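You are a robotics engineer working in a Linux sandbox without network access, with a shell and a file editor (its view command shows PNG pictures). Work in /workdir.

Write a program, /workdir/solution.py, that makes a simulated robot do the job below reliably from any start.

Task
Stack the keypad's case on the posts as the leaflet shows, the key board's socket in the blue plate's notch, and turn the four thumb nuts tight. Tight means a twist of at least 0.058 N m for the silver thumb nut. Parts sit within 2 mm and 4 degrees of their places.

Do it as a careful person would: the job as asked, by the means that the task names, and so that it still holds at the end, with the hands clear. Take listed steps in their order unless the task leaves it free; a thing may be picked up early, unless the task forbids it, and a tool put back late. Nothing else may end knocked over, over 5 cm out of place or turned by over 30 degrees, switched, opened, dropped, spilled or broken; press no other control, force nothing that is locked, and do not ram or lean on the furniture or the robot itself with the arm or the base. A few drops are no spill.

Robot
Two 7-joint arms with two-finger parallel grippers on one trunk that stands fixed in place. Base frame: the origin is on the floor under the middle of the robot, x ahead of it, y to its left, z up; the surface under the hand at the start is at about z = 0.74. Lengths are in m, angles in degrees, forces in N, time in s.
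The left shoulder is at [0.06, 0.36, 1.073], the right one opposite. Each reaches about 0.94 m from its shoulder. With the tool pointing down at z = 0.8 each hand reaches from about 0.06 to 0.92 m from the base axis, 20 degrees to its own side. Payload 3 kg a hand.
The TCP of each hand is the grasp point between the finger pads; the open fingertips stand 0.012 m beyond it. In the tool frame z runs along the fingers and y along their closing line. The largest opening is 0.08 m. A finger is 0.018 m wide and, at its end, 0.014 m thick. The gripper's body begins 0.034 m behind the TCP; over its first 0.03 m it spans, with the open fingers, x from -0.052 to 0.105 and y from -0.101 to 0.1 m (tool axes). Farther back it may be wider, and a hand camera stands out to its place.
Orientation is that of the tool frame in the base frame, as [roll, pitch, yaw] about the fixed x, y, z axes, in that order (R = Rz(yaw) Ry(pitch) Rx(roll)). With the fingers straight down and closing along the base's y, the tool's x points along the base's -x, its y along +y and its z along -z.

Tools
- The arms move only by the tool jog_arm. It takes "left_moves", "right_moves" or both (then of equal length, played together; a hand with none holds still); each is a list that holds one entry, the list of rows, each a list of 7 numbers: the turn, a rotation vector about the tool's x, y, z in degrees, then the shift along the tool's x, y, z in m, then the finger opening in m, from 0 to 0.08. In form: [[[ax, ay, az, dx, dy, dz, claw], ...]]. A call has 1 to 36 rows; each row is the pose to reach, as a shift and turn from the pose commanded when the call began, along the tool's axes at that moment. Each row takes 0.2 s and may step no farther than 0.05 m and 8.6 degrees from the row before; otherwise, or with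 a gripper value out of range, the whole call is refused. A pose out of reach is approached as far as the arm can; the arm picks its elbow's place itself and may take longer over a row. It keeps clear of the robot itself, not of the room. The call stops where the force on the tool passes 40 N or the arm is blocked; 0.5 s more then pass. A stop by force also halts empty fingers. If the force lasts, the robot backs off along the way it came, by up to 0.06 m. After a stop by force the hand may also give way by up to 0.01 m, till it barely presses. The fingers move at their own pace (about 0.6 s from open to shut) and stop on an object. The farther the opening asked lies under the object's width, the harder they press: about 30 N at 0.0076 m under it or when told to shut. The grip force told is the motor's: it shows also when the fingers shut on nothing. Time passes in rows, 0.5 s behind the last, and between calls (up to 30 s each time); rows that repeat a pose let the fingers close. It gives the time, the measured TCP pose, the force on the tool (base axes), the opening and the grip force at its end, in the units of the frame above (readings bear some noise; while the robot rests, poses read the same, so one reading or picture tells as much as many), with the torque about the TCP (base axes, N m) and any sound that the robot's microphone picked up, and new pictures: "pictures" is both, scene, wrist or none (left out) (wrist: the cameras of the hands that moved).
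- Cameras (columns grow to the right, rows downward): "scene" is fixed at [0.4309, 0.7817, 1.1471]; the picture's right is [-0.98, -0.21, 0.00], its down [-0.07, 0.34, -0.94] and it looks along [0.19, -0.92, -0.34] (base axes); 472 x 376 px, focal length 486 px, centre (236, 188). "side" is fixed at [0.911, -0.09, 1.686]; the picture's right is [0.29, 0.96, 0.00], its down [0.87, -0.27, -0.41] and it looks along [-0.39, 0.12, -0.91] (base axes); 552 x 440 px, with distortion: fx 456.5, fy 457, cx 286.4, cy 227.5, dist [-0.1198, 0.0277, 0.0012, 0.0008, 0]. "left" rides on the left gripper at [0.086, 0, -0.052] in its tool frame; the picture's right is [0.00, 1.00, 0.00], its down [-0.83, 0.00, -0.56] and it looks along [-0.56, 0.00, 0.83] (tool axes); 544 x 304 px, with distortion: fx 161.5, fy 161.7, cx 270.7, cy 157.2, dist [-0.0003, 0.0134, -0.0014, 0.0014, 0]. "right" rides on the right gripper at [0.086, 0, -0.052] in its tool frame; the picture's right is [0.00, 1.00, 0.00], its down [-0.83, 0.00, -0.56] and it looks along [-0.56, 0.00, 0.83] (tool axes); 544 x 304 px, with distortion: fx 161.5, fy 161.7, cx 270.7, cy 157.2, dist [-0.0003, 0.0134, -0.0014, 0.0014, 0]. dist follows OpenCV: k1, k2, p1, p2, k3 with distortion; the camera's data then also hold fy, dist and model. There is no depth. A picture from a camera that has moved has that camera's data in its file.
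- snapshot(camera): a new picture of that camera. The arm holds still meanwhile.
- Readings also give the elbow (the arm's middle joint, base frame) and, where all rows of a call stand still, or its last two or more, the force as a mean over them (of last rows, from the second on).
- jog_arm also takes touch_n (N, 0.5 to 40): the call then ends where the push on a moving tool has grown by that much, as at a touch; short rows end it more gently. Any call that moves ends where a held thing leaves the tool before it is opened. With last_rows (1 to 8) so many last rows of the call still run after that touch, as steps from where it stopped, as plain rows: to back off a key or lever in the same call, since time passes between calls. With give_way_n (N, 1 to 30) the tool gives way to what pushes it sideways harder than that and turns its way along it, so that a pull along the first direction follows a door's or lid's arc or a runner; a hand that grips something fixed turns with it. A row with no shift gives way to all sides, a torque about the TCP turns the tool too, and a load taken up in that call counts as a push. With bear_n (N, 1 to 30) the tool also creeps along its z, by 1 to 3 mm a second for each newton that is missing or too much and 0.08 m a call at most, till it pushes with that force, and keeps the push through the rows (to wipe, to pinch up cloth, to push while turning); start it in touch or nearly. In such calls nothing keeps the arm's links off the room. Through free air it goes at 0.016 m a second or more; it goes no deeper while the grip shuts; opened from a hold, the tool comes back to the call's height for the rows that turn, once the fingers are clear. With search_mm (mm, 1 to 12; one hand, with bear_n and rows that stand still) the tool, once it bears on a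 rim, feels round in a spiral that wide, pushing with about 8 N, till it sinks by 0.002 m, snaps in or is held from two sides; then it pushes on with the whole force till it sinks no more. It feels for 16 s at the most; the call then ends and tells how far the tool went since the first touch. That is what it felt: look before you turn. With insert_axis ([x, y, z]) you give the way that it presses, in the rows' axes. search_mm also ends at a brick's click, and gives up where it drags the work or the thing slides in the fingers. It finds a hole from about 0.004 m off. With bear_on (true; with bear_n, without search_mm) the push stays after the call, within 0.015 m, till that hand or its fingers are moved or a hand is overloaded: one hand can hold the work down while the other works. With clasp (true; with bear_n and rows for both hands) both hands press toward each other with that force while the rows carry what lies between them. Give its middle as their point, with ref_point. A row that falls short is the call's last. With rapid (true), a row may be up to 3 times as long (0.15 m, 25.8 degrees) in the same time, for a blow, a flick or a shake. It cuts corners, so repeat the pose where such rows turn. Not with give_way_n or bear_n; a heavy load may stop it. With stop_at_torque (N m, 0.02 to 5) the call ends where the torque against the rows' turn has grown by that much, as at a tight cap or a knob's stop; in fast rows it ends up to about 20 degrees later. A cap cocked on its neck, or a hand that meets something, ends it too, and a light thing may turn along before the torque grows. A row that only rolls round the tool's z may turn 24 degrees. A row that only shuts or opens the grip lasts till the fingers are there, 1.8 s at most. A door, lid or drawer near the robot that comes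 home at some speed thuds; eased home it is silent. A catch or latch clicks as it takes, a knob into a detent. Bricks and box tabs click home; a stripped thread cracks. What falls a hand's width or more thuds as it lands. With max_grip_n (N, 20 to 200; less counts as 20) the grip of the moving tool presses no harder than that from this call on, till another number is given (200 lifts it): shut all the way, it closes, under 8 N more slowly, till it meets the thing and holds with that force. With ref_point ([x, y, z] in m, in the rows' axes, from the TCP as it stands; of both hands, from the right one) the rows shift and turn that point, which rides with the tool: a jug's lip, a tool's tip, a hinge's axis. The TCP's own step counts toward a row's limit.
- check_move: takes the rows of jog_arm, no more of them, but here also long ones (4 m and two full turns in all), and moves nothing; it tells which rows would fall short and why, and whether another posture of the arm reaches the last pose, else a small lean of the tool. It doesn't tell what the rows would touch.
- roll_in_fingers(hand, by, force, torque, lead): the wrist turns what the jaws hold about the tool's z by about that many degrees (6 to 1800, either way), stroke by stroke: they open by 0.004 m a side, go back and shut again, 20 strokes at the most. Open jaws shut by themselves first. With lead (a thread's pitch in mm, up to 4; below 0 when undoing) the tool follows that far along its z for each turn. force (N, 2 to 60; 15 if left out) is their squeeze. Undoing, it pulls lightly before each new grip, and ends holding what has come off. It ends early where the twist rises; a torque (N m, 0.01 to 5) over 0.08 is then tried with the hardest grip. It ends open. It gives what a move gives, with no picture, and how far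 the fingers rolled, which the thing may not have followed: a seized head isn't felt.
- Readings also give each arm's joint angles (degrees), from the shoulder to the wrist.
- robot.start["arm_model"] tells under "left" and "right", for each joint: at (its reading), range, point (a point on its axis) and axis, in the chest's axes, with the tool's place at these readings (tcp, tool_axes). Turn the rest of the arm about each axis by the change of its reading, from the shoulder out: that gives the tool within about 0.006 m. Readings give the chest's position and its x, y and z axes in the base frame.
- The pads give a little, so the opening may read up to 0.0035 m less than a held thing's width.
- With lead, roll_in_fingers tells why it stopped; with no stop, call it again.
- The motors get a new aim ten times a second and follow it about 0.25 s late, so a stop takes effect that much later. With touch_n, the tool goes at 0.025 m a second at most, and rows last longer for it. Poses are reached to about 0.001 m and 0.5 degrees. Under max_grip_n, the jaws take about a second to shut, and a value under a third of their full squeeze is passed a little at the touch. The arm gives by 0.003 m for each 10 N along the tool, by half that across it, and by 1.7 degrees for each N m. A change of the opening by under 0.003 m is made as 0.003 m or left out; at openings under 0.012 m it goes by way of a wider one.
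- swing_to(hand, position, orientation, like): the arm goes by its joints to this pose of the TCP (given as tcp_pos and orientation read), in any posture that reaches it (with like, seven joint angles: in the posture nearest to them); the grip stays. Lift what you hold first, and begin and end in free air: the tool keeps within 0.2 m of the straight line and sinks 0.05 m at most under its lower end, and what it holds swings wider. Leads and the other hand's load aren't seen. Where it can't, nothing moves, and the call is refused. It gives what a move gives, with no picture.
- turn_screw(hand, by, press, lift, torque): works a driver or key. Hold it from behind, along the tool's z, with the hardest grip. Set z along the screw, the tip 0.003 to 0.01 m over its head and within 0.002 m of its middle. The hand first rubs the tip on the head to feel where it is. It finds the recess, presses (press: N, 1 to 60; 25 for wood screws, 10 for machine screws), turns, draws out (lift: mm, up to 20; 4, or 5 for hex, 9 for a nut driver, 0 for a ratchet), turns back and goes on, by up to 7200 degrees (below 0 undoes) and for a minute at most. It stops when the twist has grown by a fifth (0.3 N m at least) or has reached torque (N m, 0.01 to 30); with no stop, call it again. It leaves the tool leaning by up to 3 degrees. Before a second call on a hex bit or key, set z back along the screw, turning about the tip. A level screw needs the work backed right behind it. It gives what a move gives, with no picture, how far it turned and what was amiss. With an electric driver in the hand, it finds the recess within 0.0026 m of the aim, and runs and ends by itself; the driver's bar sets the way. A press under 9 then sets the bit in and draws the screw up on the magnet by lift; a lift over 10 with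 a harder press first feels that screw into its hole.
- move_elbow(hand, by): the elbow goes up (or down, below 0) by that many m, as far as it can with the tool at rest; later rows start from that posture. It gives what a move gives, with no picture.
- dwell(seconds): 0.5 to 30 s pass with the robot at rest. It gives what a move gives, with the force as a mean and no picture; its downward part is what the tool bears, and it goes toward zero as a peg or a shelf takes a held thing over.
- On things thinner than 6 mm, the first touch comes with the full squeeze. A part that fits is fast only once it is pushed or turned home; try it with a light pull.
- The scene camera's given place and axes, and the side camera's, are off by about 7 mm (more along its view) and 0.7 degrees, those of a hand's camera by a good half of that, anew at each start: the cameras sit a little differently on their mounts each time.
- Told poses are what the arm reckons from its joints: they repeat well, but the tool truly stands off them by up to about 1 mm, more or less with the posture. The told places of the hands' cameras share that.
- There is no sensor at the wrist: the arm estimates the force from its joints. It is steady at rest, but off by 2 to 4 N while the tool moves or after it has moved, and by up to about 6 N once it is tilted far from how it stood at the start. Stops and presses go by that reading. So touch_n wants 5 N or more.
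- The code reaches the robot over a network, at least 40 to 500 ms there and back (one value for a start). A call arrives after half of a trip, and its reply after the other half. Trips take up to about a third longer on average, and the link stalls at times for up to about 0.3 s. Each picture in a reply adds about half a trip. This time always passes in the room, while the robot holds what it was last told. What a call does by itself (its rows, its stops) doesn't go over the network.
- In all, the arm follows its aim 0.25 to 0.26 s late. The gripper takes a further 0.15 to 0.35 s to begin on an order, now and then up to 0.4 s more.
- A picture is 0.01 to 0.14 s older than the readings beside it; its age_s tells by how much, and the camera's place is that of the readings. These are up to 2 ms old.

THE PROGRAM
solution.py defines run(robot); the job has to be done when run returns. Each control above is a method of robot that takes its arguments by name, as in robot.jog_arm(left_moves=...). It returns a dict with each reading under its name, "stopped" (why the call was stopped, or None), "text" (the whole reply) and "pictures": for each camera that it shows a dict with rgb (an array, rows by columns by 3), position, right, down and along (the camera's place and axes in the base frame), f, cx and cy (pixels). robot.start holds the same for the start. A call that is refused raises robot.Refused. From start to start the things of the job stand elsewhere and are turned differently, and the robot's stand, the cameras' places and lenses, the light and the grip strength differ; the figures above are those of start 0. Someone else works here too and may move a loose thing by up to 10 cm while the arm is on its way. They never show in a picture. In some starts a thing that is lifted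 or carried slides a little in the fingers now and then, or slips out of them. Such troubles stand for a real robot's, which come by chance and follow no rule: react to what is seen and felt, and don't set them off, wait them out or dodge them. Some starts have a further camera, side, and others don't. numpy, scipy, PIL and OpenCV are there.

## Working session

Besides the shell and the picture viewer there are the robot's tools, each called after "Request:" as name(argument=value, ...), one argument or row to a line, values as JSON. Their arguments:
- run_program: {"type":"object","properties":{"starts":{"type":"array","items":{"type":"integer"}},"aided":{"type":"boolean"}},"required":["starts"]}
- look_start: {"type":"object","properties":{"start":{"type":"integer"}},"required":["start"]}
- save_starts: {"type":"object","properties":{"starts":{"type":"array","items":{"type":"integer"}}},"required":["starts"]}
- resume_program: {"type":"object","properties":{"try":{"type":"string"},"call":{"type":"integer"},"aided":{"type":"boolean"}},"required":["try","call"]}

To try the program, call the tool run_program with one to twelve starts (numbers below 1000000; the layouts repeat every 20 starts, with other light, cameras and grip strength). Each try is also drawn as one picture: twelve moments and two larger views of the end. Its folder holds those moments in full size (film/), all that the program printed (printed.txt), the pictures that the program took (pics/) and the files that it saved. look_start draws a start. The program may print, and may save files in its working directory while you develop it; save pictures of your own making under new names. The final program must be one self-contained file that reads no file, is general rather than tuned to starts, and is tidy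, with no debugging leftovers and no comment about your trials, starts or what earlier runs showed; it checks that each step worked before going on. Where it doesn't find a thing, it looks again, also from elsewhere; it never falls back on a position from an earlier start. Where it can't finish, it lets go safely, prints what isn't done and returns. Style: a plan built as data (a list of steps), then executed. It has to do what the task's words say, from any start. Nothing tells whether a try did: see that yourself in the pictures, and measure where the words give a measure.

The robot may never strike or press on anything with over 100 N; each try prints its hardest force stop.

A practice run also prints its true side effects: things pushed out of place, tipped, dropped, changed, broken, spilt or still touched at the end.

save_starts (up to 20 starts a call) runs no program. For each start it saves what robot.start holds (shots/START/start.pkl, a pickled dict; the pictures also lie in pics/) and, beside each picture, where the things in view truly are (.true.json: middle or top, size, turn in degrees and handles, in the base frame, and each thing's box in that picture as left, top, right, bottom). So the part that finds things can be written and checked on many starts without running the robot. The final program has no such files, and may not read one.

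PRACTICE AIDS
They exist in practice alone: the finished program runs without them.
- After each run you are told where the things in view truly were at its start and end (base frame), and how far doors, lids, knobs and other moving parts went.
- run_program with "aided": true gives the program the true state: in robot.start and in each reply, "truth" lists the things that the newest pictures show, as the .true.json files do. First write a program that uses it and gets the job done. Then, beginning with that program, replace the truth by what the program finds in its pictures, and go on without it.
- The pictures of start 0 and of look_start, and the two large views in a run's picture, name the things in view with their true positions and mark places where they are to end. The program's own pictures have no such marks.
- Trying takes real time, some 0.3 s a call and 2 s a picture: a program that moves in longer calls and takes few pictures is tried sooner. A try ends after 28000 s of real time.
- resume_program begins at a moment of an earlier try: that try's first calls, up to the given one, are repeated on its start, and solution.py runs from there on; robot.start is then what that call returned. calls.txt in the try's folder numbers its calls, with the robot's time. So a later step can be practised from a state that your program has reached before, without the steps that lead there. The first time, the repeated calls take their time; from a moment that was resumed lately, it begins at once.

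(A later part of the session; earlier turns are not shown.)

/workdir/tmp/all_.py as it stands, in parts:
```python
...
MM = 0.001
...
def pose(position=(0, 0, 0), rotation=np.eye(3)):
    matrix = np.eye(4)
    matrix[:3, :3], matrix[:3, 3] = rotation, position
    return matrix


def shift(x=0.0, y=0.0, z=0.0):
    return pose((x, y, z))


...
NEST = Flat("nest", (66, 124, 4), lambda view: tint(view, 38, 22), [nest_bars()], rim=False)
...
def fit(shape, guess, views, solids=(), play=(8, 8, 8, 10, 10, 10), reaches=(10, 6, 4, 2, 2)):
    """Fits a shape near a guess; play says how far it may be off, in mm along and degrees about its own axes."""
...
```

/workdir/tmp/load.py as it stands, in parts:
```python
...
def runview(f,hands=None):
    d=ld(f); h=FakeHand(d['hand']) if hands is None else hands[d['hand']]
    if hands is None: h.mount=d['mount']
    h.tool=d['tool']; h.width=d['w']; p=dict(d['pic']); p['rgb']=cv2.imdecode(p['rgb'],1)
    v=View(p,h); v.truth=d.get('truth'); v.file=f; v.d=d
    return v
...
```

```bash
cd /workdir; cat src/i_nuts.py src/z_plan.py tmp/debug.py tmp/t_slip.py tmp/load.py tmp/build.sh
```

```text
# ---------------------------------------------------------------- the nuts

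NUT_HEIGHT = Nut.TOP - Nut.FOOT
THREAD_PITCH = 0.7
TWISTS = (0.095, 0.075)     # N m, both over the 0.058 that counts as tight; the lesser is for fingers that slip


class Job(Stacker):

    def __init__(self, robot):
        super().__init__(robot)
        self.leads = []         # spots at which a loose nut may lie, the likeliest first

    def post(self, number, hand):
        """The frame in which a post leaves the top of the case."""
        x, y = POSTS[number]
        return self.stack[hand] @ shift(x * MM, y * MM, CASE_TOP)

    def measure_posts(self):
        for hand in self.hands:
            if not self.settle(hand, RED, (50, -20, -90, -160)):
                raise Trouble("the top of the case is not seen in its place")
        self.hint = None

    def search_nuts(self):
        """Looks round where a nut was lost, or else all over the kit."""
        if self.hint is None:
            looks = [(hand, target, yaw, 0.1) for hand, target in self.survey_targets() for yaw in (20, -100)]
        else:
            lost = np.r_[self.hint[:2], self.bench.frame[2, 3]]
            looks = [(self.nearest_hand(lost), lost, yaw, 0.11) for yaw in (30, -60, -150)]
        views = [self.look_at(hand, target, (yaw - 20 * (self.attempt % 3)) * hand.side, 10, distance) for hand, target, yaw, distance in looks]
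        found = self.spot_nuts(views, 24 if self.hint is None else 10)
        self.leads = [place for score, place in found[:6] if score > (0.1 if self.hint is None else 0.2)]
        self.hint = None

    def inspect_nut(self, lead):
        """The pose of the nut at a lead, seen closely from all round; None if there is none."""
        hand, spot = self.nearest_hand(lead[:3, 3]), lead[:3, 3] - Nut.resting(angle(lead[:3, 2], UP), 0)[:3, 3]
        self.bench.forget_nut(spot)
        solids = self.bench.solids()
        self.bench.nuts.append(lead)
        views = [self.look_at(hand, spot, yaw * hand.side, pitch, 0.05) for yaw, pitch in ((45, 10), (-25, -15), (-95, 10), (-165, -15))]
        self.bench.forget_nut(spot)
        score, place = nut_near([NutSight(view, solids) for view in views], spot, 14 * MM)
        if score < 0.22:
            return None
        self.bench.nuts.append(place)
        return place

    def next_nut(self):
        for _ in range(3):
            loose = [nut for nut in self.bench.nuts if nut[2, 3] < self.bench.frame[2, 3] + CASE_TOP]
            self.leads += [] if self.hint is not None else loose
            while self.leads:
                place = self.inspect_nut(self.leads.pop(0))
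                if place is not None:
                    self.leads = []
                    return place
            self.search_nuts()
        raise Trouble("no loose thumb nut is to be seen")

    def fetch_nut(self, number):
        """Picks up a nut, collar down; one that lies otherwise is first turned over on the board, step by step."""
        def to_post(grip, hand):
            over = self.post(number, hand) @ shift(z=2 * MM - Nut.FOOT)
            return [(abs(yaw + 90) / 60, over @ turn("z", yaw * hand.side - yaw_and_lean(grip.pinch)[0])) for yaw in (-90, -30, -150)]

        for _ in range(6):
            place = self.next_nut()
            spots, hands = self.bench.bare_spots(place), [self.nearest_hand(place[:3, 3])]
            direct = angle(place[:3, 2], UP) < 20 and choose_grip(self.bench, hands, nut_grips(place, range(-16, 17, 8), 0.25), place, to_post, place, self.luck)
            grip = direct or choose_grip(self.bench, self.hands, nut_grips(place, range(-32, 49, 8), 0.02), place,
                                         lambda grip, hand: righting_goals(grip, hand, spots, place), place, self.luck)
            if not grip:
                raise Trouble("there is no clear grip on the thumb nut")
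            self.travel(grip.hand, raised(place @ grip.pinch, 0.03), grip.wide)
            self.bench.forget_nut(place[:3, 3])
            self.hint = place[:3, 3]
            self.pick(Nut, grip, place)
            grip.hand.go(raised(grip.hand.aim, 0.014), 0.007)
            if direct:
                return grip
            self.put_down(grip)
            self.leads = [raised(grip.goal, -1 * MM)]
            self.bench.nuts.append(self.leads[0])
        raise Trouble("the thumb nut does not come to stand on its collar")

    def hang_nut(self, number, grip):
        """Feels round for the post with the nut until it sinks deeper than the post's tip, and leaves it there."""
        hand = grip.hand
        tip = at_height(grip.goal, self.stack[hand][2, 3] + POST_TOP - Nut.FOOT)
        self.carry(hand, raised(tip, 0.014))
        ring = [np.array([np.cos(turned), np.sin(turned), 0]) for turned in np.radians([90, 270, 0, 180, 45, 225, 135, 315])]
        misses = []
        for aside in [way * radius * MM for radius in (1.3, 2.5) for way in [0 * UP] + ring]:
            over = pose(aside) @ tip @ inverse(hand.held)
            hand.go(raised(over, max(misses, default=0) + 3 * MM), 0.006)
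            hand.feel(raised(over, -7 * MM), 6, 1.5 * MM)
            if not hand.holds():
                raise Trouble("the thumb nut has left the fingers")
            height = hand.tool[2, 3] - over[2, 3]
            if height < (np.median(misses) if len(misses) > 2 else 0) - 1.6 * MM:
                self.hint = tip[:3, 3]
                return self.release(hand, grip.wide, 0.015)
            misses.append(height)
            hand.go(raised(over, max(misses) + 3 * MM))
        raise Trouble("the thumb nut does not go onto its post")

    def nut_gap(self, number, hand):
        """By touch, how far the nut on a post stands off the case; None if the post is bare."""
        post = self.post(number, hand)
        height = self.touch(hand, post[:3, 3] + (NUT_HEIGHT + 2 * MM) * UP) - post[2, 3] - NUT_HEIGHT
        return height if height > -3 * MM else None

    def turn_nut(self, number, hand, height):
        """Turns the nut until it takes the twist twice running; the hand is centred anew for each spell. Gripping can
        rock the nut back a little, so it ends with a plain turn forward."""
        pinch = self.post(number, hand)[:3, 3] + (NUT_HEIGHT + 12 * MM - 4.5 * MM) * UP
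        self.travel(hand, tool_pose(pinch + (height + 0.02) * UP, -90 * hand.side), 0.026)
        if hand.feel(tool_pose(pinch + height * UP, -90 * hand.side), step=3 * MM) > 1.8 * MM:
            raise Trouble("the fingers met something on their way down round the thumb nut")
        stops = 0
        for _ in range(7):
            reply = self.robot.roll_in_fingers(hand=hand.name, by=720, force=25, torque=TWISTS[self.attempt > 3], lead=THREAD_PITCH)
            stopped = hand.read(reply)
            hand.aim, hand.claw = hand.tool, 0.026
            stops = stops + 1 if stopped and "torque asked" in stopped else 0
            if stopped and not stops:
                break
            height = max(0.0, height - reply["fingers rolled"] / 360 * THREAD_PITCH * MM)
            hand.go(tool_pose(pinch + height * UP, yaw_and_lean(hand.tool)[0]))
            if stops == 2:
                hand.grip(2 * Nut.RADIUS - 8 * MM)
                hand.play([hand.aim @ turn("z", degrees) for degrees in range(2, 26, 2)], stop_at_torque=0.25)
                return self.release(hand, 0.026, 0.015)
        raise Trouble(f"the thumb nut does not come tight: {stopped or 'it turns on and on'}")

    def fasten(self, number):
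        """Puts a nut on a post unless one is there, turns it tight and feels that it has come down on the case."""
        hand = self.nearest_hand(self.post(number, self.hands[0])[:3, 3])
        height = self.nut_gap(number, hand) if self.attempt else None
        if height is None:
            self.hang_nut(number, self.fetch_nut(number))
            height = self.nut_gap(number, hand)
            if height is None:
                raise Trouble("the thumb nut has not stayed on its post")
        self.hint = None
        self.bench.forget_nut(self.post(number, hand)[:3, 3])
        self.bench.nuts.append(self.post(number, hand) @ shift(z=-Nut.FOOT))
        self.turn_nut(number, hand, height)
        height = self.nut_gap(number, hand)
        if height is None or height > 0.5 * MM:
            raise Trouble("the thumb nut has not come down on the case")


PLAN = ([("find the kit", Job.find_kit),
         ("get the left hand ready", Job.prepare, 0),
         ("get the right hand ready", Job.prepare, 1),
         ("survey the parts", Job.survey)]
        + [(f"stack the {part.name}", Job.stack_part, part) for part in LAYERS if part is not BRASS]
        + [("measure the posts", Job.measure_posts)]
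        + [(f"put on nut {number + 1} and turn it tight", Job.fasten, number) for number in range(len(POSTS))]
        + [("take the hands clear", Job.clear_hands)])
ATTEMPTS = 7


def run(robot):
    job = Job(robot)
    for number, (title, action, *arguments) in enumerate(PLAN):
        for job.attempt in range(ATTEMPTS):
            try:
                action(job, *arguments)
                break
            except Exception as trouble:    # whatever it is, the hands have to let go safely
                print(f"Trouble, trying to {title}: {trouble}")
                job.recover()
        else:
            print("Not done:", "; ".join(step[0] for step in PLAN[number:]))
            return
    print("Done: the case is stacked and its four nuts are tight.")


# ---- development only
import pickle as _pk, time as _time, sys as _sys
np.set_printoptions(suppress=True, precision=2, linewidth=200)
_S = dict(n=0, truth={}, clock=0, nuts=[])
def _note(reply):
    _S['clock'] = reply.get('clock', _S['clock'])
    if reply.get('truth'):
        for t in reply['truth']: _S['truth'][t['name']] = t
        _S['nuts'] = [t for t in reply['truth'] if 'nut' in t['name']]
def log(*a): print(f"[{_S['clock']:.0f}s cpu{_time.process_time():.0f} v{_S['n']}]", *a)
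def _look(self):
    o = self.robot.snapshot(camera=self.name); _note(o)
    _S['n'] += 1
    p = dict(o['pictures'][self.name]); p['rgb'] = cv2.imencode('.png', p['rgb'])[1]
    _pk.dump(dict(pic=p, tool=self.tool, truth=o.get('truth'), w=self.width, hand=self.name, mount=self.mount, held=self.held if self.load else None,
                  load=self.load and self.load.name, who=[_sys._getframe(i).f_code.co_name for i in (1, 2)]), open(f"v{_S['n']:03d}.pkl", 'wb'))
    return View(o['pictures'][self.name], self)
Hand.look = _look
_read = Hand.read
def _read2(self, reply):
    _note(reply)
    if reply["stopped"] and "as was asked" not in reply["stopped"]: log('  stopped:', reply['stopped'][:330])
    return _read(self, reply)
Hand.read = _read2
_TN = {'purple plate':'purple case plate','blue plate':'blue case plate','teal plate':'teal case plate','green plate':'green case plate','yellow plate':'yellow case plate',
       'orange plate':'orange case plate','red plate':'red case plate','foam pad':'grey foam pad','key board':'white key board','brass plate':'brass bottom plate'}
def _pp(T): return 'None' if T is None else f"{T[:3,3]*1000} yaw {heading(T[:3,0]):.1f} tilt {angle(T[:3,2],UP):.1f}"
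def _tt(part):
    t = _S['truth'].get(_TN.get(part.name))
    return f"true {np.array(t['centre'])*1000} {t['yaw']+90} {t.get('tilt')}" if t else ''
def _wrap(owner, name, show):
    old = getattr(owner, name) if not isinstance(owner, dict) else owner[name]
    def new(*a, **k):
        r = old(*a, **k); s = show(r, *a)
        if s: log(name, s)
        return r
    if isinstance(owner, dict): owner[name] = new
    else: setattr(owner, name, new)
_wrap(Stacker, 'recognise', lambda r, s, part, *a: f"{part.name} {_pp(r)} {_tt(part)}")
_wrap(Worker, 'touch', lambda r, s, h, p, *a: f"{h.name} {r*1000:.1f} expected {p[2]*1000:.1f}")
_wrap(Stacker, 'see_load', lambda r, s, h, *a: f"held {h.held[:3,3]*1000} {rotation_vector(h.held)} -> {_pp(h.tool@h.held)} {_tt(h.load)}")
_wrap(Worker, 'pick', lambda r, s, t, g, p: f"{t.name} {g.hand.name} width {g.hand.width*1000:.1f} at {_pp(p)} pinch {g.pinch[:3,3]*1000} yaw {wrap(yaw_and_lean(g.hand.tool)[0]):.0f} lean {yaw_and_lean(g.hand.tool)[1][:2].round()} goal {_pp(g.goal)}")
_wrap(Hand, 'feel', lambda r, s, *a: f"short {r*1000:.1f} z {s.tool[2,3]*1000:.1f} F {s.force}" if r > 0.0012 and s.claw > 0 else '')
_wrap(globals(), 'calibrate', lambda r, h, *a: f"{h.name} {(inverse(CAMERA_MOUNT)@h.mount)[:3,3]*1000} {rotation_vector(inverse(CAMERA_MOUNT)@h.mount)}")
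_wrap(globals(), 'mark_evidence', lambda r, *a: f"{r:.1f}")
_wrap(globals(), 'fit', lambda r, sh, *a: f"{sh.name} {_pp(r.place)} sup {r.support:.2f} n {r.shown}" if _sys._getframe(2).f_code.co_name in ('prepare', 'fetch', 'see_load') else '')
def _nt(P):
    if P is None or not _S['nuts']: return ''
    t = min(_S['nuts'], key=lambda t: np.linalg.norm(t['centre'] - P[:3, 3]))
    return f"true t{t['tilt']} err {(apply(P, (0, 0, -.0022)) - t['centre'])*1000}"
_wrap(globals(), 'nut_near', lambda r, *a: f"{r[0]:.2f} {r[1][:3,3]*1000} tilt {angle(r[1][:3,2],UP):.0f} az {heading(r[1][:3,2]):.0f} {_nt(r[1])}" if _sys._getframe(2).f_code.co_name == 'inspect_nut' else '')
_wrap(Stacker, 'spot_nuts', lambda r, *a: ' | '.join(f"{s:.2f} {P[:3,3].round(3)*1000} t{angle(P[:3,2],UP):.0f}" for s, P in r[:6]))
_wrap(Job, 'nut_gap', lambda r, *a: 'bare' if r is None else f"{r*1000:.1f}")
_wrap(Stacker, 'settle', lambda r, s, h, part, *a: f"{part.name} {r} stack {_pp(s.stack[h])} {_tt(part)}")
_wrap(Job, 'hang_nut', lambda r, *a: 'hung')
_run = run
def run(robot):
    import builtins
    out = open('log.txt', 'w'); real = builtins.print
    def both(*a, **k):
        real(*a, file=out, flush=True)
        if str(a[0]).startswith('Trouble'):
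            import traceback; e = _sys.exc_info()[1]
            if not isinstance(e, Trouble): traceback.print_exc(file=out)
        if not str(a[0]).startswith('['): real(*[str(x)[:150] for x in a])
    globals()['print'] = both
    roll = robot.roll_in_fingers
    def roll2(**k):
        r = roll(**k); _note(r); h = k['hand']
        log('roll', k['by'], r.get('fingers rolled'), r.get('strokes'), r['stopped'], np.array(r[h + '_tcp_pos']) * 1000, r[h + '_contact_force'], r[h + '_torque'], 'q7', r[h + '_joint angles'][6])
        return r
    class R:
        def __getattr__(s, n): return roll2 if n == 'roll_in_fingers' else getattr(robot, n)
    _run(R())

# ---- development only: drops things on purpose to exercise the recovery
_rng = np.random.default_rng(); _dropped = {}
_carry = Worker.carry
def _carry2(self, hand, place):
    name = hand.load.name
    if _sys._getframe(1).f_code.co_name != 'put_back' and _dropped.get(name, 0) < (3 if hand.load is Nut else 1) and _rng.random() < _P.get(name, _P[None]):
        _dropped[name] = _dropped.get(name, 0) + 1
        for other in self.hands:
            if other is not hand: self.park(other)
        self.rise(hand)
        route = self.bench.route(hand, place @ inverse(hand.held))
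        hand.follow(route[:_rng.integers(1, len(route) + 1)])
        claw = hand.claw
        log('DROP', name, _pp(hand.tool @ hand.held))
        hand.grip(hand.width + 0.008); hand.grip(claw)
        raise Trouble(f"test drop of the {name}")
    return _carry(self, hand, place)
Worker.carry = _carry2
_P = {None: 0.25, 'foam pad': 0.5, 'key board': 0.4, 'thumb nut': 0.35}
import sys,glob,pickle; sys.path.insert(0,'/workdir/tmp')
import numpy as np
np.set_printoptions(suppress=True,precision=2,linewidth=200)
def source(upto='z'):
    return ''.join(open(f).read() for f in sorted(glob.glob('/workdir/src/*.py')) if f.split('/')[-1][0]<=upto)
exec(compile(source(),'/workdir/tmp/all_.py','exec'))
open('/workdir/tmp/all_.py','w').write(source())
from m import ld,mont
class FakeHand:
    def __init__(s,name): s.name=name; s.mount=CAMERA_MOUNT; s.side=1 if name=='left' else -1
def loadview(f,hands):
    d=ld(f); h=hands[d['hand']]; h.tool=d['tool']; h.width=d['w']; v=View(d['pic'],h); v.truth=d.get('truth'); v.file=f
    return v
def calibrated(d):
    M=ld('/workdir/tmp/mounts.pkl'); hands={n:FakeHand(n) for n in('left','right')}
    for n in hands: hands[n].mount=M[d.rstrip('/')[-2:],n]
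    return hands
def orthoimg(v,frame,hx=40,hy=65,res=0.2,grid=10):
    xs=hx-np.arange(int(2*hx/res))*res; ys=hy-np.arange(int(2*hy/res))*res
    X,Y=np.meshgrid(xs,ys,indexing='ij'); u=v.project(apply(frame,np.stack([X,Y,0*X],-1)*MM)).astype(np.float32)
    im=cv2.remap(v.rgb[...,::-1],u[...,0],u[...,1],cv2.INTER_CUBIC)
    if grid:
        for x in range(-hx//grid*grid,hx+1,grid):
            for y in range(-hy//grid*grid,hy+1,grid):
                cv2.circle(im,(int((hy-y)/res),int((hx-x)/res)),1 if x or y else 3,(255,0,255),-1)
    return im
def truthpose(T,name,z=None):
    t=[t for t in T if t['name'].startswith(name)][0]; c=np.array(t['centre'],float)
    if z is not None: c[2]=z
    return pose(c)@turn('z',t['yaw']+90)
def grid(ims,cols,out='/workdir/tmp/a.png'):
    ims=list(ims)
    while len(ims)%cols: ims.append(np.zeros_like(ims[0]))
    cv2.imwrite(out,np.vstack([np.hstack(ims[i:i+cols]) for i in range(0,len(ims),cols)]))
def runview(f,hands=None):
    d=ld(f); h=FakeHand(d['hand']) if hands is None else hands[d['hand']]
    if hands is None: h.mount=d['mount']
    h.tool=d['tool']; h.width=d['w']; p=dict(d['pic']); p['rgb']=cv2.imdecode(p['rgb'],1)
    v=View(p,h); v.truth=d.get('truth'); v.file=f; v.d=d
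    return v
def show(run,ns,cols=3,sc=1.2,out='/workdir/tmp/a.png'):
    ims=[]
    for n in ns:
        v=runview(f'{run}/v{n:03d}.pkl'); im=cv2.resize(np.ascontiguousarray(v.rgb[::-1,::-1,::-1]),None,fx=sc,fy=sc,interpolation=cv2.INTER_CUBIC)
        cv2.putText(im,f"{n} {v.hand.name} {v.d['who']}",(4,16),0,.5,(0,255,0)); ims.append(im)
    grid(ims,cols,out)
def overlay(v,items,sc=2.0):
    """items: (shape, pose, bgr)"""
    im=cv2.resize(np.ascontiguousarray(v.rgb[...,::-1]),None,fx=sc,fy=sc,interpolation=cv2.INTER_CUBIC)
    for sh,T,c in items:
        pts=sh if isinstance(sh,np.ndarray) else sh.outline(apply(inverse(T),v.camera[:3,3]))[0][:,0]
        for u in v.project(apply(T,pts)): cv2.circle(im,tuple(np.round((u+.5)*sc-.5).astype(int).tolist()),1,c,-1)
    return np.ascontiguousarray(im[::-1,::-1])
#!/bin/bash
cd /workdir
cat src/*.py > solution.py
if [ "$1" != final ]; then cat tmp/debug.py "$@" >> solution.py; fi
python3 -c "import ast;ast.parse(open('solution.py').read())" && wc -l solution.py
```

```bash
cd /workdir; ls runs | tail -30; for s in 62 71 77; do echo == $s; head -30 runs/021_start$s/log.txt | cut -c1-200; done
```

```text
014_start39
015_start23
015_start26
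015_start30
015_start39
016_start41
016_start43
016_start45
016_start50
017_start27
017_start41
017_start45
017_start49
017_start50
017_start52
018_start45
019_start45
020_start45
021_start60
021_start62
021_start63
021_start64
021_start66
021_start68
021_start71
021_start72
021_start73
021_start74
021_start77
021_start78
== 62
[23s cpu8 v2] touch left 756.7 expected 756.0
[26s cpu8 v2] touch left 756.5 expected 756.0
[29s cpu8 v2] touch left 756.5 expected 756.0
[49s cpu9 v7] calibrate left [ 0.81  0.47 -2.16] [-0.09  0.14  0.  ]
[58s cpu9 v9] fit nest [718.16 -55.7  750.61] yaw 0.4 tilt 0.1 sup 0.49 n 216
Trouble, trying to get the left hand ready: the nest is not to be seen from close by
[64s cpu9 v9] touch left 756.7 expected 756.5
[68s cpu9 v9] touch left 756.5 expected 756.5
[71s cpu9 v9] touch left 756.7 expected 756.5
[90s cpu9 v14] calibrate left [ 1.04  0.57 -2.36] [-0.08  0.13 -0.09]
[100s cpu10 v16] fit nest [718.48 -55.81 750.52] yaw 0.4 tilt 0.2 sup 0.48 n 216
Trouble, trying to get the left hand ready: the nest is not to be seen from close by
[107s cpu10 v16] touch left 756.5 expected 756.7
[110s cpu10 v16] touch left 756.6 expected 756.7
[113s cpu10 v16] touch left 756.9 expected 756.7
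[132s cpu10 v21] calibrate left [ 1.58  0.78 -2.52] [-0.01 -0.08 -0.08]
[142s cpu11 v23] fit nest [718.49 -55.63 750.46] yaw 0.3 tilt 0.2 sup 0.47 n 216
Trouble, trying to get the left hand ready: the nest is not to be seen from close by
[150s cpu11 v23] touch left 756.5 expected 756.6
[153s cpu11 v23] touch left 756.6 expected 756.6
[156s cpu11 v23] touch left 756.6 expected 756.6
[175s cpu11 v28] calibrate left [ 0.75  0.84 -2.34] [0.04 0.24 0.03]
[185s cpu12 v30] fit nest [718.56 -55.64 750.45] yaw 0.4 tilt 0.2 sup 0.47 n 216
Trouble, trying to get the left hand ready: the nest is not to be seen from close by
[192s cpu12 v30] touch left 756.3 expected 756.6
[195s cpu12 v30] touch left 756.6 expected 756.6
[198s cpu12 v30] touch left 756.6 expected 756.6
[217s cpu12 v35] calibrate left [ 1.37  0.67 -2.36] [-0.05 -0.01  0.01]
[227s cpu12 v37] fit nest [718.28 -55.65 750.55] yaw 0.4 tilt 0.2 sup 0.45 n 216
Trouble, trying to get the left hand ready: the nest is not to be seen from close by
== 71
[24s cpu8 v2] touch left 756.1 expected 756.0
[27s cpu8 v2] touch left 756.2 expected 756.0
[30s cpu8 v2] touch left 756.3 expected 756.0
[50s cpu9 v7] calibrate left [-0.74 -0.55 -3.26] [0.24 0.29 0.05]
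[59s cpu9 v9] fit nest [717.86  43.65 750.29] yaw -0.2 tilt 0.1 sup 0.47 n 216
Trouble, trying to get the left hand ready: the nest is not to be seen from close by
[67s cpu9 v9] touch left 756.2 expected 756.2
[70s cpu9 v9] touch left 756.4 expected 756.2
[73s cpu9 v9] touch left 756.2 expected 756.2
[93s cpu9 v14] calibrate left [-0.64 -0.44 -3.06] [ 0.27  0.28 -0.04]
[103s cpu10 v16] fit nest [717.94  43.31 750.27] yaw -0.1 tilt 0.1 sup 0.47 n 216
Trouble, trying to get the left hand ready: the nest is not to be seen from close by
[111s cpu10 v16] touch left 756.2 expected 756.2
[114s cpu10 v16] touch left 756.1 expected 756.2
[117s cpu10 v16] touch left 756.5 expected 756.2
[136s cpu10 v21] calibrate left [-0.99 -0.52 -3.1 ] [ 0.24  0.37 -0.04]
[147s cpu10 v23] fit nest [717.96  43.58 750.21] yaw -0.2 tilt 0.1 sup 0.48 n 216
Trouble, trying to get the left hand ready: the nest is not to be seen from close by
[154s cpu11 v23] touch left 756.5 expected 756.2
[158s cpu11 v23] touch left 756.1 expected 756.2
[161s cpu11 v23] touch left 755.9 expected 756.2
[180s cpu11 v28] calibrate left [-0.28 -1.1  -2.45] [0.11 0.16 0.17]
[191s cpu11 v30] fit nest [718.12  43.57 750.06] yaw -0.3 tilt 0.1 sup 0.53 n 216
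Trouble, trying to get the left hand ready: the nest is not to be seen from close by
[198s cpu12 v30] touch left 756.1 expected 756.1
[201s cpu12 v30] touch left 756.3 expected 756.1
[204s cpu12 v30] touch left 756.5 expected 756.1
[222s cpu12 v35] calibrate left [-0.35 -0.32 -3.03] [0.25 0.18 0.05]
[232s cpu12 v37] fit nest [718.11  43.55 750.39] yaw -0.3 tilt 0.2 sup 0.49 n 216
Trouble, trying to get the left hand ready: the nest is not to be seen from close by
== 77
[22s cpu8 v2] touch left 756.2 expected 756.0
[25s cpu9 v2] touch left 755.9 expected 756.0
[28s cpu9 v2] touch left 756.1 expected 756.0
[46s cpu9 v7] calibrate left [0.72 2.84 5.43] [0.03 0.09 0.17]
[54s cpu9 v9] fit nest [ 667.2  -106.53  749.92] yaw 0.0 tilt 0.2 sup 0.53 n 216
Trouble, trying to get the left hand ready: the nest is not to be seen from close by
[61s cpu9 v9] touch left 756.0 expected 756.1
[64s cpu9 v9] touch left 756.0 expected 756.1
[67s cpu9 v9] touch left 756.2 expected 756.1
[84s cpu10 v14] calibrate left [0.   2.92 5.47] [0.06 0.37 0.02]
[94s cpu10 v16] fit nest [ 667.29 -106.58  749.98] yaw 0.2 tilt 0.2 sup 0.52 n 216
Trouble, trying to get the left hand ready: the nest is not to be seen from close by
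[100s cpu10 v16] touch left 756.0 expected 756.0
[103s cpu10 v16] touch left 756.1 expected 756.0
[106s cpu10 v16] touch left 756.3 expected 756.0
[123s cpu10 v21] calibrate left [0.96 2.72 5.52] [-0.03  0.06  0.01]
[133s cpu11 v23] fit nest [ 667.59 -106.37  749.84] yaw 0.3 tilt 0.2 sup 0.48 n 216
Trouble, trying to get the left hand ready: the nest is not to be seen from close by
[139s cpu11 v23] touch left 755.8 expected 756.1
[142s cpu11 v23] touch left 755.8 expected 756.1
[145s cpu11 v23] touch left 755.9 expected 756.1
[162s cpu11 v28] calibrate left [0.29 2.78 5.71] [ 0.05  0.27 -0.04]
[172s cpu12 v30] fit nest [ 667.52 -106.41  749.62] yaw 0.3 tilt 0.2 sup 0.47 n 216
Trouble, trying to get the left hand ready: the nest is not to be seen from close by
[180s cpu12 v30] touch left 755.9 expected 755.8
[182s cpu12 v30] touch left 756.1 expected 755.8
[185s cpu12 v30] touch left 756.0 expected 755.8
[202s cpu12 v35] calibrate left [0.78 2.6  5.71] [-0.04  0.07  0.13]
[213s cpu12 v37] fit nest [ 667.44 -106.67  749.95] yaw 0.1 tilt 0.2 sup 0.52 n 216
Trouble, trying to get the left hand ready: the nest is not to be seen from close by
```

```bash
cd /workdir; cat > tmp/nest_t.py <<'E'
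from load import *
import glob,re
for run in sorted(glob.glob('/workdir/runs/021_start*')+glob.glob('/workdir/runs/017_start*')):
    for vs in ((8,9),):
        views=[runview(f'{run}/v{n:03d}.pkl') for n in vs]
        t=[t for t in views[0].truth if 'brass' in t['name']][0]
        T=pose([*t['centre'][:2],0.7502])
        out=[]
        for x,y in product((0,7,-7),(0,7,-7)):
            f=fit(NEST,T@shift(x*MM,y*MM),views,play=(8,8,.5,.3,.3,3))
            out.append(f"{(f.place-T)[0,3]*1000:.0f},{(f.place-T)[1,3]*1000:.0f}:{f.support:.2f}")
        print(run[-11:],*out)
E
cd tmp; export OMP_NUM_THREADS=1 OPENBLAS_NUM_THREADS=1; python3 nest_t.py
```

```text
017_start27 -0,-0:0.97 -0,-0:0.97 -0,-0:0.97 -0,-0:0.97 -0,-0:0.97 -0,-0:0.97 -0,-0:0.97 -0,-0:0.97 -0,-0:0.97
017_start41 -1,0:0.98 -1,0:0.98 -1,0:0.98 -1,0:0.98 -1,0:0.98 -1,-8:0.50 -1,0:0.98 -1,0:0.98 -1,0:0.98
017_start45 -0,0:1.00 -0,0:1.00 -0,0:1.00 -0,0:1.00 -0,0:1.00 -0,0:1.00 -0,0:1.00 -0,0:1.00 -0,0:1.00
017_start49 -0,0:0.96 -0,0:0.95 -0,0:0.95 -0,0:0.95 -0,0:0.95 -0,0:0.95 -0,0:0.96 -0,0:0.95 -0,0:0.95
017_start50 -1,0:0.97 -1,0:0.97 -1,0:0.97 -1,0:0.97 -1,0:0.97 -1,-7:0.63 -1,0:0.97 -1,0:0.97 -1,-7:0.63
017_start52 0,1:0.99 0,1:0.99 0,1:0.99 0,1:0.99 0,1:0.99 0,1:0.99 0,1:0.99 0,1:0.99 0,1:0.99
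021_start60 -0,0:0.99 -0,0:0.99 -1,-7:0.51 -0,0:0.99 -0,0:0.99 -1,-7:0.51 -0,0:0.99 -0,0:0.98 -1,-7:0.51
021_start62 0,1:0.97 0,1:0.97 0,-6:0.48 0,1:0.97 0,1:0.97 0,-6:0.48 0,1:0.97 0,1:0.97 0,-6:0.48
021_start63 -0,0:0.97 -0,0:0.97 -0,-7:0.51 -0,0:0.97 -0,0:0.97 -0,-7:0.51 -0,0:0.97 -0,0:0.97 -0,-7:0.51
021_start64 -0,-0:1.00 -0,-0:1.00 -0,-0:1.00 -0,-0:1.00 -0,-0:1.00 -0,-0:1.00 -0,-0:1.00 -0,-0:1.00 -0,-0:1.00
021_start66 -0,-0:0.98 -0,-0:0.98 -0,-0:0.98 -0,-0:0.98 -0,-0:0.98 -0,-8:0.50 -0,-0:0.98 -0,-0:0.98 -0,-8:0.50
021_start68 -0,-0:0.97 -0,-0:0.97 -0,-8:0.54 -0,-0:0.97 -0,-0:0.97 -0,-8:0.54 -0,-0:0.97 -0,-0:0.97 -0,-8:0.54
021_start71 -0,1:0.96 -0,1:0.95 -0,-6:0.48 -0,1:0.97 -0,1:0.95 -0,-6:0.48 -0,1:0.97 -0,1:0.97 -0,-6:0.47
021_start72 -1,1:0.98 -1,1:0.98 -1,1:0.98 -1,1:0.98 -1,1:0.98 -1,1:0.98 -1,1:0.98 -1,1:0.98 -1,-6:0.61
021_start73 0,-0:0.98 0,-0:0.98 0,-7:0.60 0,-0:0.98 0,-0:0.98 0,-7:0.60 0,-0:0.98 0,-0:0.98 0,-7:0.60
021_start74 -0,0:0.98 -0,0:0.98 -0,0:0.98 -0,0:0.98 -0,0:0.98 -0,-7:0.59 -0,0:0.98 -0,0:0.98 -0,-7:0.59
021_start77 -1,0:0.98 -1,0:0.98 -1,0:0.98 -1,0:0.98 -1,0:0.98 -1,-7:0.53 -1,0:0.98 -1,0:0.98 -1,-7:0.53
021_start78 1,2:0.98 1,2:0.98 1,-6:0.57 1,2:0.98 1,2:0.98 1,-6:0.56 1,2:0.98 1,2:0.98 1,-6:0.61
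```

```bash
cd /workdir; grep -l "left the tool\|leaves the tool\|left the fingers" runs/*/log.txt runs/*/printed.txt 2>/dev/null | sed 's/\/[a-z]*.txt//' | sort -u; echo; for r in $(grep -l "left the tool\|left the fingers" runs/0{0,1}*/log.txt runs/0{0,1}*/printed.txt 2>/dev/null); do echo == $r; grep -B2 -A1 "left the tool\|left the fingers" $r | grep -v "\] fit " | cut -c1-220 | head -14; done | head -120
```

```text
runs/005_start7
runs/014_start39
runs/017_start27
runs/017_start45
runs/021_start68
runs/021_start72

== runs/014_start39/log.txt
[207s cpu46 v33] recognise foam pad [532.94 102.63 757.45] yaw -0.2 tilt 0.3 true [534. 104. 758.] 0.0 0
[216s cpu48 v34]   stopped: stopped in row 4 (left hand): the held thing left the tool; the commanded pose is now the measured one
Trouble, trying to stack the foam pad: the fingers closed to 21.1 mm at the foam pad
== runs/017_start27/log.txt
[656s cpu41 v68] recognise purple plate [617.36  -0.68 757.14] yaw 0.3 tilt 1.3 true [618.   0. 758.] 0.0 0
[664s cpu43 v70] recognise foam pad [534.   103.32 756.78] yaw 0.4 tilt 0.4 true [534. 104. 758.] 0.0 0
[673s cpu44 v71]   stopped: stopped in row 4 (left hand): the held thing left the tool; the commanded pose is now the measured one
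Trouble, trying to stack the foam pad: the fingers closed to 23.5 mm at the foam pad
[685s cpu45 v73] recognise foam pad [534.67 103.57 757.79] yaw 0.7 tilt 0.4 true [535. 104. 758.] 0.0 0
[694s cpu47 v75] recognise foam pad [534.66 103.56 757.36] yaw 0.6 tilt 0.5 true [535. 104. 758.] 0.0 0
[703s cpu47 v76]   stopped: stopped in row 3 (left hand): the held thing left the tool; the commanded pose is now the measured one
Trouble, trying to stack the foam pad: the fingers closed to 19.5 mm at the foam pad
== runs/017_start45/log.txt
[180s cpu30 v30] recognise purple plate [716.9  -50.71 756.46] yaw -0.5 tilt 1.1 true [717. -51. 758.] 0.0 0
[192s cpu32 v32] recognise foam pad [633.8   54.16 756.76] yaw 0.4 tilt 0.7 true [634.  54. 758.] 0.0 0
[200s cpu33 v33]   stopped: stopped in row 4 (right hand): the held thing left the tool; the commanded pose is now the measured one
[200s cpu33 v33] pick foam pad right width 24.0 at [633.82  54.14 756.74] yaw 0.4 tilt 0.7 pinch [ 0.    0.   10.08] yaw 90 lean [-8.  1.] goal [717.77 -50.11 762.95] yaw 0.4 tilt 0.0
--
[1440s cpu78 v116] feel short 7.1 z 806.2 F [ 3.4 -0.4 -1. ]
[1443s cpu78 v116] feel short 7.0 z 806.2 F [3.  2.  0.8]
[1445s cpu78 v116]   stopped: stopped in row 2 (left hand): the held thing left the tool; the commanded pose is now the measured one
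Trouble, trying to put on nut 4 and turn it tight: the left hand did not arrive: stopped in row 2 (left hand): the held thing left the tool; the commanded pose is now the measured one
[1468s cpu78 v116] touch right 795.1 expected 794.3
== runs/005_start7/printed.txt
key down left [701.   89.  766.5] [179.7, -0.2, 89.9] f [0.6 2.  1.7] w 0.0655 0.1
key grip left [700.9  88.8 766.7] [-180.0, 0.0, 89.9] f [1.4 1.9 1.5] w 0.0529 40.6
STOP stopped in row 4 (left hand): the held thing left the tool; the commanded pose is now the measured one
key over left [617.6   0.1 798.1] [179.8, 0.0, 90.0] f [1.  1.3 0.1] w 0.0461 0.1
--
green down left [702.4 231.1 767. ] [-179.8, -0.1, 90.0] f [ 0.9 -1.  -0.6] w 0.066 0.1
green grip left [702.4 231.2 767.2] [-179.8, 0.0, 90.0] f [ 0.9 -1.  -0.6] w 0.0527 40.2
STOP stopped in row 4 (left hand): the held thing left the tool; the commanded pose is now the measured one
green over left [617.7   0.6 797.5] [-179.9, -0.2, 90.1] f [ 2.8  0.2 -0.1] w 0.0462 0.0
== runs/017_start45/printed.txt
Trouble, trying to put on nut 4 and turn it tight: the left hand did not arrive: stopped in row 2 (left hand): the held thing left the tool; the comma
Done: the case is stacked and its four nuts are tight.
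```

```bash
cd /workdir; cat runs/005_start7/printed.txt | cut -c1-160 | sed -n 1,80p | grep -A6 -B3 STOP; grep -n "left the tool" -B6 -A10 runs/021_start72/log.txt | grep -v "\] fit " | cut -c1-220 | head -70
```

```text
purple down left [617.5 231.2 766.7] [-180.0, 0.2, 90.2] f [1.7 1.  1.5] w 0.066 0.1
purple grip left [617.5 231.2 766.9] [-179.8, -0.3, 90.2] f [0.7 0.1 0.5] w 0.0527 39.9
purple over left [617.8  -0.6 798.2] [179.9, 0.0, 89.8] f [ 1.2 -0.2  1.5] w 0.0527 40.2
STOP stopped in row 3 (left hand): the force on the tool changed by as much as was asked; the commanded pose now lies on the row's line, as far along as the too
purple lowered left [617.9   0.2 792.4] [179.9, -0.1, 89.8] f [ 1.7  1.3 -0.5] w 0.0527 40.1
stopped in row 3 (left hand): the force on the tool changed by as much as was asked; the commanded pose now lies on the row's line, as far along as the tool got

[('purple case plate', [0.618, 0.0, 0.758], -90.0, 0, [0.756, 0.759])]
foam down left [534.1 103.6 767.1] [-179.8, 0.1, 90.2] f [-0.3  0.3  0.4] w 0.0388 0.0
foam grip left [534.1 103.7 767.3] [-179.8, 0.1, 89.9] f [1.4 1.  0.8] w 0.0245 3.6
foam over left [618.2  -0.4 798.5] [-179.8, 0.1, 89.9] f [0.6 0.8 0.7] w 0.0245 3.4
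STOP stopped in row 6 (left hand): the force on the tool changed by as much as was asked; the commanded pose now lies on the row's line, as far along as the too
foam lowered left [618.   -0.1 771.6] [-179.9, 0.0, 89.9] f [0.8 1.6 1.7] w 0.0245 3.1
stopped in row 6 (left hand): the force on the tool changed by as much as was asked; the commanded pose now lies on the row's line, as far along as the tool got

[('grey foam pad', [0.618, 0.0, 0.758], -90.0, 0, [0.756, 0.759])]
blue down right [ 702.4 -248.1  766.7] [-180.0, 0.2, -90.3] f [-0.1 -0.4  1.5] w 0.066 0.0
blue grip right [ 702.3 -248.   766.8] [-180.0, 0.1, -90.3] f [-0.2 -0.4  1.4] w 0.0529 40.5
blue over right [617.6 -16.1 798.2] [180.0, 0.0, -89.9] f [ 0.9 -1.   1.3] w 0.0529 40.3
STOP stopped in row 7 (right hand): the force on the tool changed by as much as was asked; the commanded pose now lies on the row's line, as far along as the to
blue lowered right [618.3 -16.2 771.7] [180.0, 0.0, -89.9] f [-0.2 -2.3  3. ] w 0.0527 40.2
stopped in row 7 (right hand): the force on the tool changed by as much as was asked; the commanded pose now lies on the row's line, as far along as the tool go

[('blue case plate', [0.618, 0.001, 0.761], -90.0, 0, [0.759, 0.762])]
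key down left [701.   89.  766.5] [179.7, -0.2, 89.9] f [0.6 2.  1.7] w 0.0655 0.1
key grip left [700.9  88.8 766.7] [-180.0, 0.0, 89.9] f [1.4 1.9 1.5] w 0.0529 40.6
STOP stopped in row 4 (left hand): the held thing left the tool; the commanded pose is now the measured one
key over left [617.6   0.1 798.1] [179.8, 0.0, 90.0] f [1.  1.3 0.1] w 0.0461 0.1
STOP stopped in row 5 (left hand): the force on the tool changed by as much as was asked; the commanded pose now lies on the row's line, as far along as the too
key lowered left [618.1  -0.4 785.2] [179.7, -0.1, 90.0] f [ 1.2 -0.2  2.1] w 0.0461 0.4
stopped in row 5 (left hand): the force on the tool changed by as much as was asked; the commanded pose now lies on the row's line, as far along as the tool got

[('white key board', [0.667, 0.038, 0.775], -103.0, 29, [0.748, 0.802])]
teal down right [ 533.2 -230.4  766.9] [-180.0, 0.0, -89.9] f [ 2.2 -0.7  0.8] w 0.0656 0.1
teal grip right [ 533.1 -230.6  767. ] [-180.0, 0.0, -89.9] f [ 2.3 -0.7  0.6] w 0.0527 40.9
teal over right [618.    0.3 797.6] [-180.0, 0.0, -89.9] f [ 0.8 -0.8  1.3] w 0.0527 40.5
STOP stopped in row 5 (right hand): the force on the tool changed by as much as was asked; the commanded pose now lies on the row's line, as far along as the to
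teal lowered right [618.1   1.  787.9] [-180.0, 0.0, -89.8] f [-1.2 -0.8  0.9] w 0.0527 40.1
stopped in row 5 (right hand): the force on the tool changed by as much as was asked; the commanded pose now lies on the row's line, as far along as the tool go

[('teal case plate', [0.618, 0.0, 0.777], -90.0, 10, [0.77, 0.785])]
green down left [702.4 231.1 767. ] [-179.8, -0.1, 90.0] f [ 0.9 -1.  -0.6] w 0.066 0.1
green grip left [702.4 231.2 767.2] [-179.8, 0.0, 90.0] f [ 0.9 -1.  -0.6] w 0.0527 40.2
STOP stopped in row 4 (left hand): the held thing left the tool; the commanded pose is now the measured one
green over left [617.7   0.6 797.5] [-179.9, -0.2, 90.1] f [ 2.8  0.2 -0.1] w 0.0462 0.0
STOP stopped in row 4 (left hand): the force on the tool changed by as much as was asked; the commanded pose now lies on the row's line, as far along as the too
green lowered left [617.9   0.2 791.2] [-179.9, -0.1, 90.1] f [0.3 1.2 1.6] w 0.0462 0.6
stopped in row 4 (left hand): the force on the tool changed by as much as was asked; the commanded pose now lies on the row's line, as far along as the tool got

[('green case plate', [0.685, 0.183, 0.757], -90.0, 9, [0.75, 0.764])]
yellow down right [702.3 -89.5 767.5] [-179.9, 0.0, -90.2] f [ 0.6 -0.7  2.2] w 0.0656 0.0
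yellow grip right [702.3 -89.6 767.4] [-180.0, 0.0, -90.2] f [ 0.8 -0.8  2.1] w 0.0527 40.1
yellow over right [618.1  -0.4 798.2] [-180.0, 0.0, -90.2] f [ 0.4 -1.   1.7] w 0.0527 40.6
STOP stopped in row 4 (right hand): the force on the tool changed by as much as was asked; the commanded pose now lies on the row's line, as far along as the to
yellow lowered right [617.9   0.  789.7] [-179.9, 0.1, -90.0] f [-0.5 -2.   1.3] w 0.0527 41.1
stopped in row 4 (right hand): the force on the tool changed by as much as was asked; the commanded pose now lies on the row's line, as far along as the tool go

[('yellow case plate', [0.618, 0.001, 0.778], -90.0, 10, [0.772, 0.785])]
orange down left [534.9 230.5 766.9] [179.8, 0.1, 90.0] f [-0.3  0.1 -0.5] w 0.0661 0.0
orange grip left [534.8 230.5 767. ] [179.8, 0.1, 90.0] f [-0.2  0.2 -0.6] w 0.0527 40.1
orange over left [618.2  -0.1 797.5] [179.9, 0.0, 90.0] f [0.6 0.3 1.5] w 0.0527 41.0
STOP stopped in row 4 (left hand): the force on the tool changed by as much as was asked; the commanded pose now lies on the row's line, as far along as the too
orange lowered left [618.2  -0.1 791.3] [179.7, -0.4, 90.2] f [1.3 2.  1. ] w 0.0527 39.9
stopped in row 4 (left hand): the force on the tool changed by as much as was asked; the commanded pose now lies on the row's line, as far along as the tool got

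[('orange case plate', [0.617, 0.0, 0.78], -89.0, 10, [0.773, 0.787])]
red down right [ 618.3 -231.3  767.3] [179.8, 0.0, -90.0] f [-0.6 -0.5  1.6] w 0.0656 0.2
red grip right [ 618.2 -231.2  767.2] [179.8, 0.0, -90.0] f [-0.2 -0.6  2. ] w 0.0527 41.0
red over right [618.2   0.1 798.2] [-180.0, 0.0, -90.0] f [ 0.7 -0.9  1.7] w 0.0527 40.5
STOP stopped in row 3 (right hand): the force on the tool changed by as much as was asked; the commanded pose now lies on the row's line, as far along as the to
red lowered right [619.3   0.4 795.3] [-179.7, 0.5, -90.1] f [ 0.1 -1.   3.7] w 0.0527 40.5
stopped in row 3 (right hand): the force on the tool changed by as much as was asked; the commanded pose now lies on the row's line, as far along as the tool go

[('red case plate', [0.617, 0.001, 0.784], -90.0, 10, [0.778, 0.79])]
29-[200s cpu36 v33] see_load held [ 1.09 -0.01  9.08] [ 127.19 -127.32    0.47] -> [518.7  -50.49 804.02] yaw 0.4 tilt 0.4 true [518. -49. 804.] 0.0 1
30-[211s cpu36 v35] recognise purple plate [517.89 -49.4  757.48] yaw 0.7 tilt 2.0 true [518. -49. 758.] 0.0 0
31-[219s cpu36 v35] touch right 759.6 expected 761.1
32-[227s cpu36 v35] touch right 759.7 expected 759.9
33-[227s cpu36 v35] settle purple plate True stack [518.06 -49.34 750.7 ] yaw 0.6 tilt 0.0 true [518. -49. 758.] 0.0 0
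34-[234s cpu37 v37] recognise foam pad [434.18  54.3  757.46] yaw 0.4 tilt 0.3 true [434.  54. 758.] 0.0 0
35:[240s cpu38 v38]   stopped: stopped in row 3 (right hand): the held thing left the tool; the commanded pose is now the measured one
36-Trouble, trying to stack the foam pad: the fingers closed to 19.8 mm at the foam pad
37-[254s cpu40 v40] recognise foam pad [419.07 161.35 757.25] yaw 0.6 tilt 10.2 true [ 420. -480.  990.] 0.0 0
38-[272s cpu52 v42] recognise foam pad [612.62 -17.   763.1 ] yaw -27.3 tilt 11.5 true [ 420. -480.  990.] 0.0 0
39-Trouble, trying to stack the foam pad: the foam pad has moved
40-[291s cpu59 v45] recognise foam pad [647.48  81.52 748.79] yaw -89.5 tilt 15.1 true [ 420. -480.  741.] 0.0 0
41-[321s cpu81 v47] recognise foam pad [649.54  79.32 747.64] yaw -90.7 tilt 14.1 true [ 420. -480.  741.] 0.0 0
42-Trouble, trying to stack the foam pad: there is no clear grip on the foam pad
43-[364s cpu122 v49] recognise foam pad None true [ 420. -480.  741.] 0.0 0
44-Trouble, trying to stack the foam pad: the foam pad is no longer where it was
45-[373s cpu123 v51] recognise foam pad [586.9  160.97 754.76] yaw 0.2 tilt 20.3 true [ 420. -480.  741.] 0.0 0
```

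```bash
cd /workdir; grep -h "pick foam" runs/01[0-9]*/log.txt runs/021*/log.txt | awk '{print $7,$8,$9}' | sort | uniq -c | sort -k4 -n | head -40; grep -n "left the tool" -B4 -A22 runs/017_start27/log.txt | grep -v "\] fit " | cut -c1-200 | head -60
```

```text
      1 left width 23.6
      1 right width 23.8
      6 left width 23.8
      1 right width 23.9
      2 left width 23.9
      1 right width 24.0
      1 right width 24.1
      3 left width 24.1
      1 left width 24.2
      2 left width 24.4
      1 left width 24.5
      1 left width 24.6
83-[644s cpu41 v66] see_load held [ 9.38 -0.18  9.88] [-126.57 -126.69   -0.12] -> [617.6   -0.14 804.41] yaw 0.3 tilt 0.6 true [618.   0. 804.] 0.0 1
84-[656s cpu41 v68] recognise purple plate [617.36  -0.68 757.14] yaw 0.3 tilt 1.3 true [618.   0. 758.] 0.0 0
85-[664s cpu43 v70] recognise foam pad [534.   103.32 756.78] yaw 0.4 tilt 0.4 true [534. 104. 758.] 0.0 0
86:[673s cpu44 v71]   stopped: stopped in row 4 (left hand): the held thing left the tool; the commanded pose is now the measured one
87-Trouble, trying to stack the foam pad: the fingers closed to 23.5 mm at the foam pad
88-[685s cpu45 v73] recognise foam pad [534.67 103.57 757.79] yaw 0.7 tilt 0.4 true [535. 104. 758.] 0.0 0
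89-[694s cpu47 v75] recognise foam pad [534.66 103.56 757.36] yaw 0.6 tilt 0.5 true [535. 104. 758.] 0.0 0
90:[703s cpu47 v76]   stopped: stopped in row 3 (left hand): the held thing left the tool; the commanded pose is now the measured one
91-Trouble, trying to stack the foam pad: the fingers closed to 19.5 mm at the foam pad
92-[712s cpu48 v78] recognise foam pad [535.15 102.92 757.66] yaw 5.9 tilt 1.3 true [535. 103. 758.] 6.0 0
93-[722s cpu50 v80] recognise foam pad [535.08 103.05 757.74] yaw 6.0 tilt 0.5 true [535. 103. 758.] 6.0 0
94-[730s cpu51 v81] pick foam pad left width 23.9 at [535.09 103.07 757.71] yaw 6.0 tilt 0.5 pinch [0.   0.   9.49] yaw -84 lean [ 1. -3.] goal [617.36  -0.68 764.59] yaw 0.3 tilt 0.0
96-[736s cpu51 v82] see_load held [-0.02 -0.5   9.88] [-125.78 -125.75   -3.53] -> [617.64  -1.04 779.81] yaw 0.4 tilt 0.2 true [618.   0. 780.] 0.0 1
97-[739s cpu51 v82] feel short 1.3 z 775.2 F [0.7 0.3 1.6]
98-[747s cpu51 v84] recognise foam pad [617.27  -0.92 756.76] yaw 0.8 tilt 0.5 true [617.   0. 758.] 0.0 0
99-[754s cpu51 v84] feel short 13.6 z 771.7 F [-4.8  2.9 13.9]
100-[755s cpu51 v84] touch left 759.2 expected 759.6
101-[769s cpu53 v86] recognise blue plate [ 702.32 -230.95  757.36] yaw 0.2 tilt 0.7 true [ 702. -231.  758.] 0.0 0
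102-[769s cpu53 v86] mark_evidence 1.2
103-[771s cpu53 v87] mark_evidence 2.0
104-[781s cpu55 v88] pick blue plate right width 52.8 at [ 702.34 -230.94  757.71] yaw 0.1 tilt 0.5 pinch [ 0. 18.  9.] yaw 90 lean [0. 1.] goal [618.14  -0.14 763.4 ] yaw 0.1 tilt 0.0
106-[786s cpu55 v89] see_load held [17.69 -0.11  8.92] [-127.07  127.14    0.72] -> [617.94   0.25 803.62] yaw 0.1 tilt 0.5 true [618.   0. 804.] 0.0 0
107-[799s cpu55 v91] recognise blue plate [618.46  -0.46 760.38] yaw 0.2 tilt 1.3 true [618.   0. 761.] 0.0 0
108-[808s cpu55 v91] touch right 762.4 expected 763.7
109-[817s cpu55 v91] touch right 761.9 expected 763.0
110-[824s cpu56 v93] recognise blue plate [618.24  -0.31 760.49] yaw 0.1 tilt 1.3 true [618.   0. 761.] 0.0 0
111-[833s cpu56 v93] touch right 762.3 expected 763.8
112-[842s cpu56 v93] touch right 761.8 expected 763.2
```

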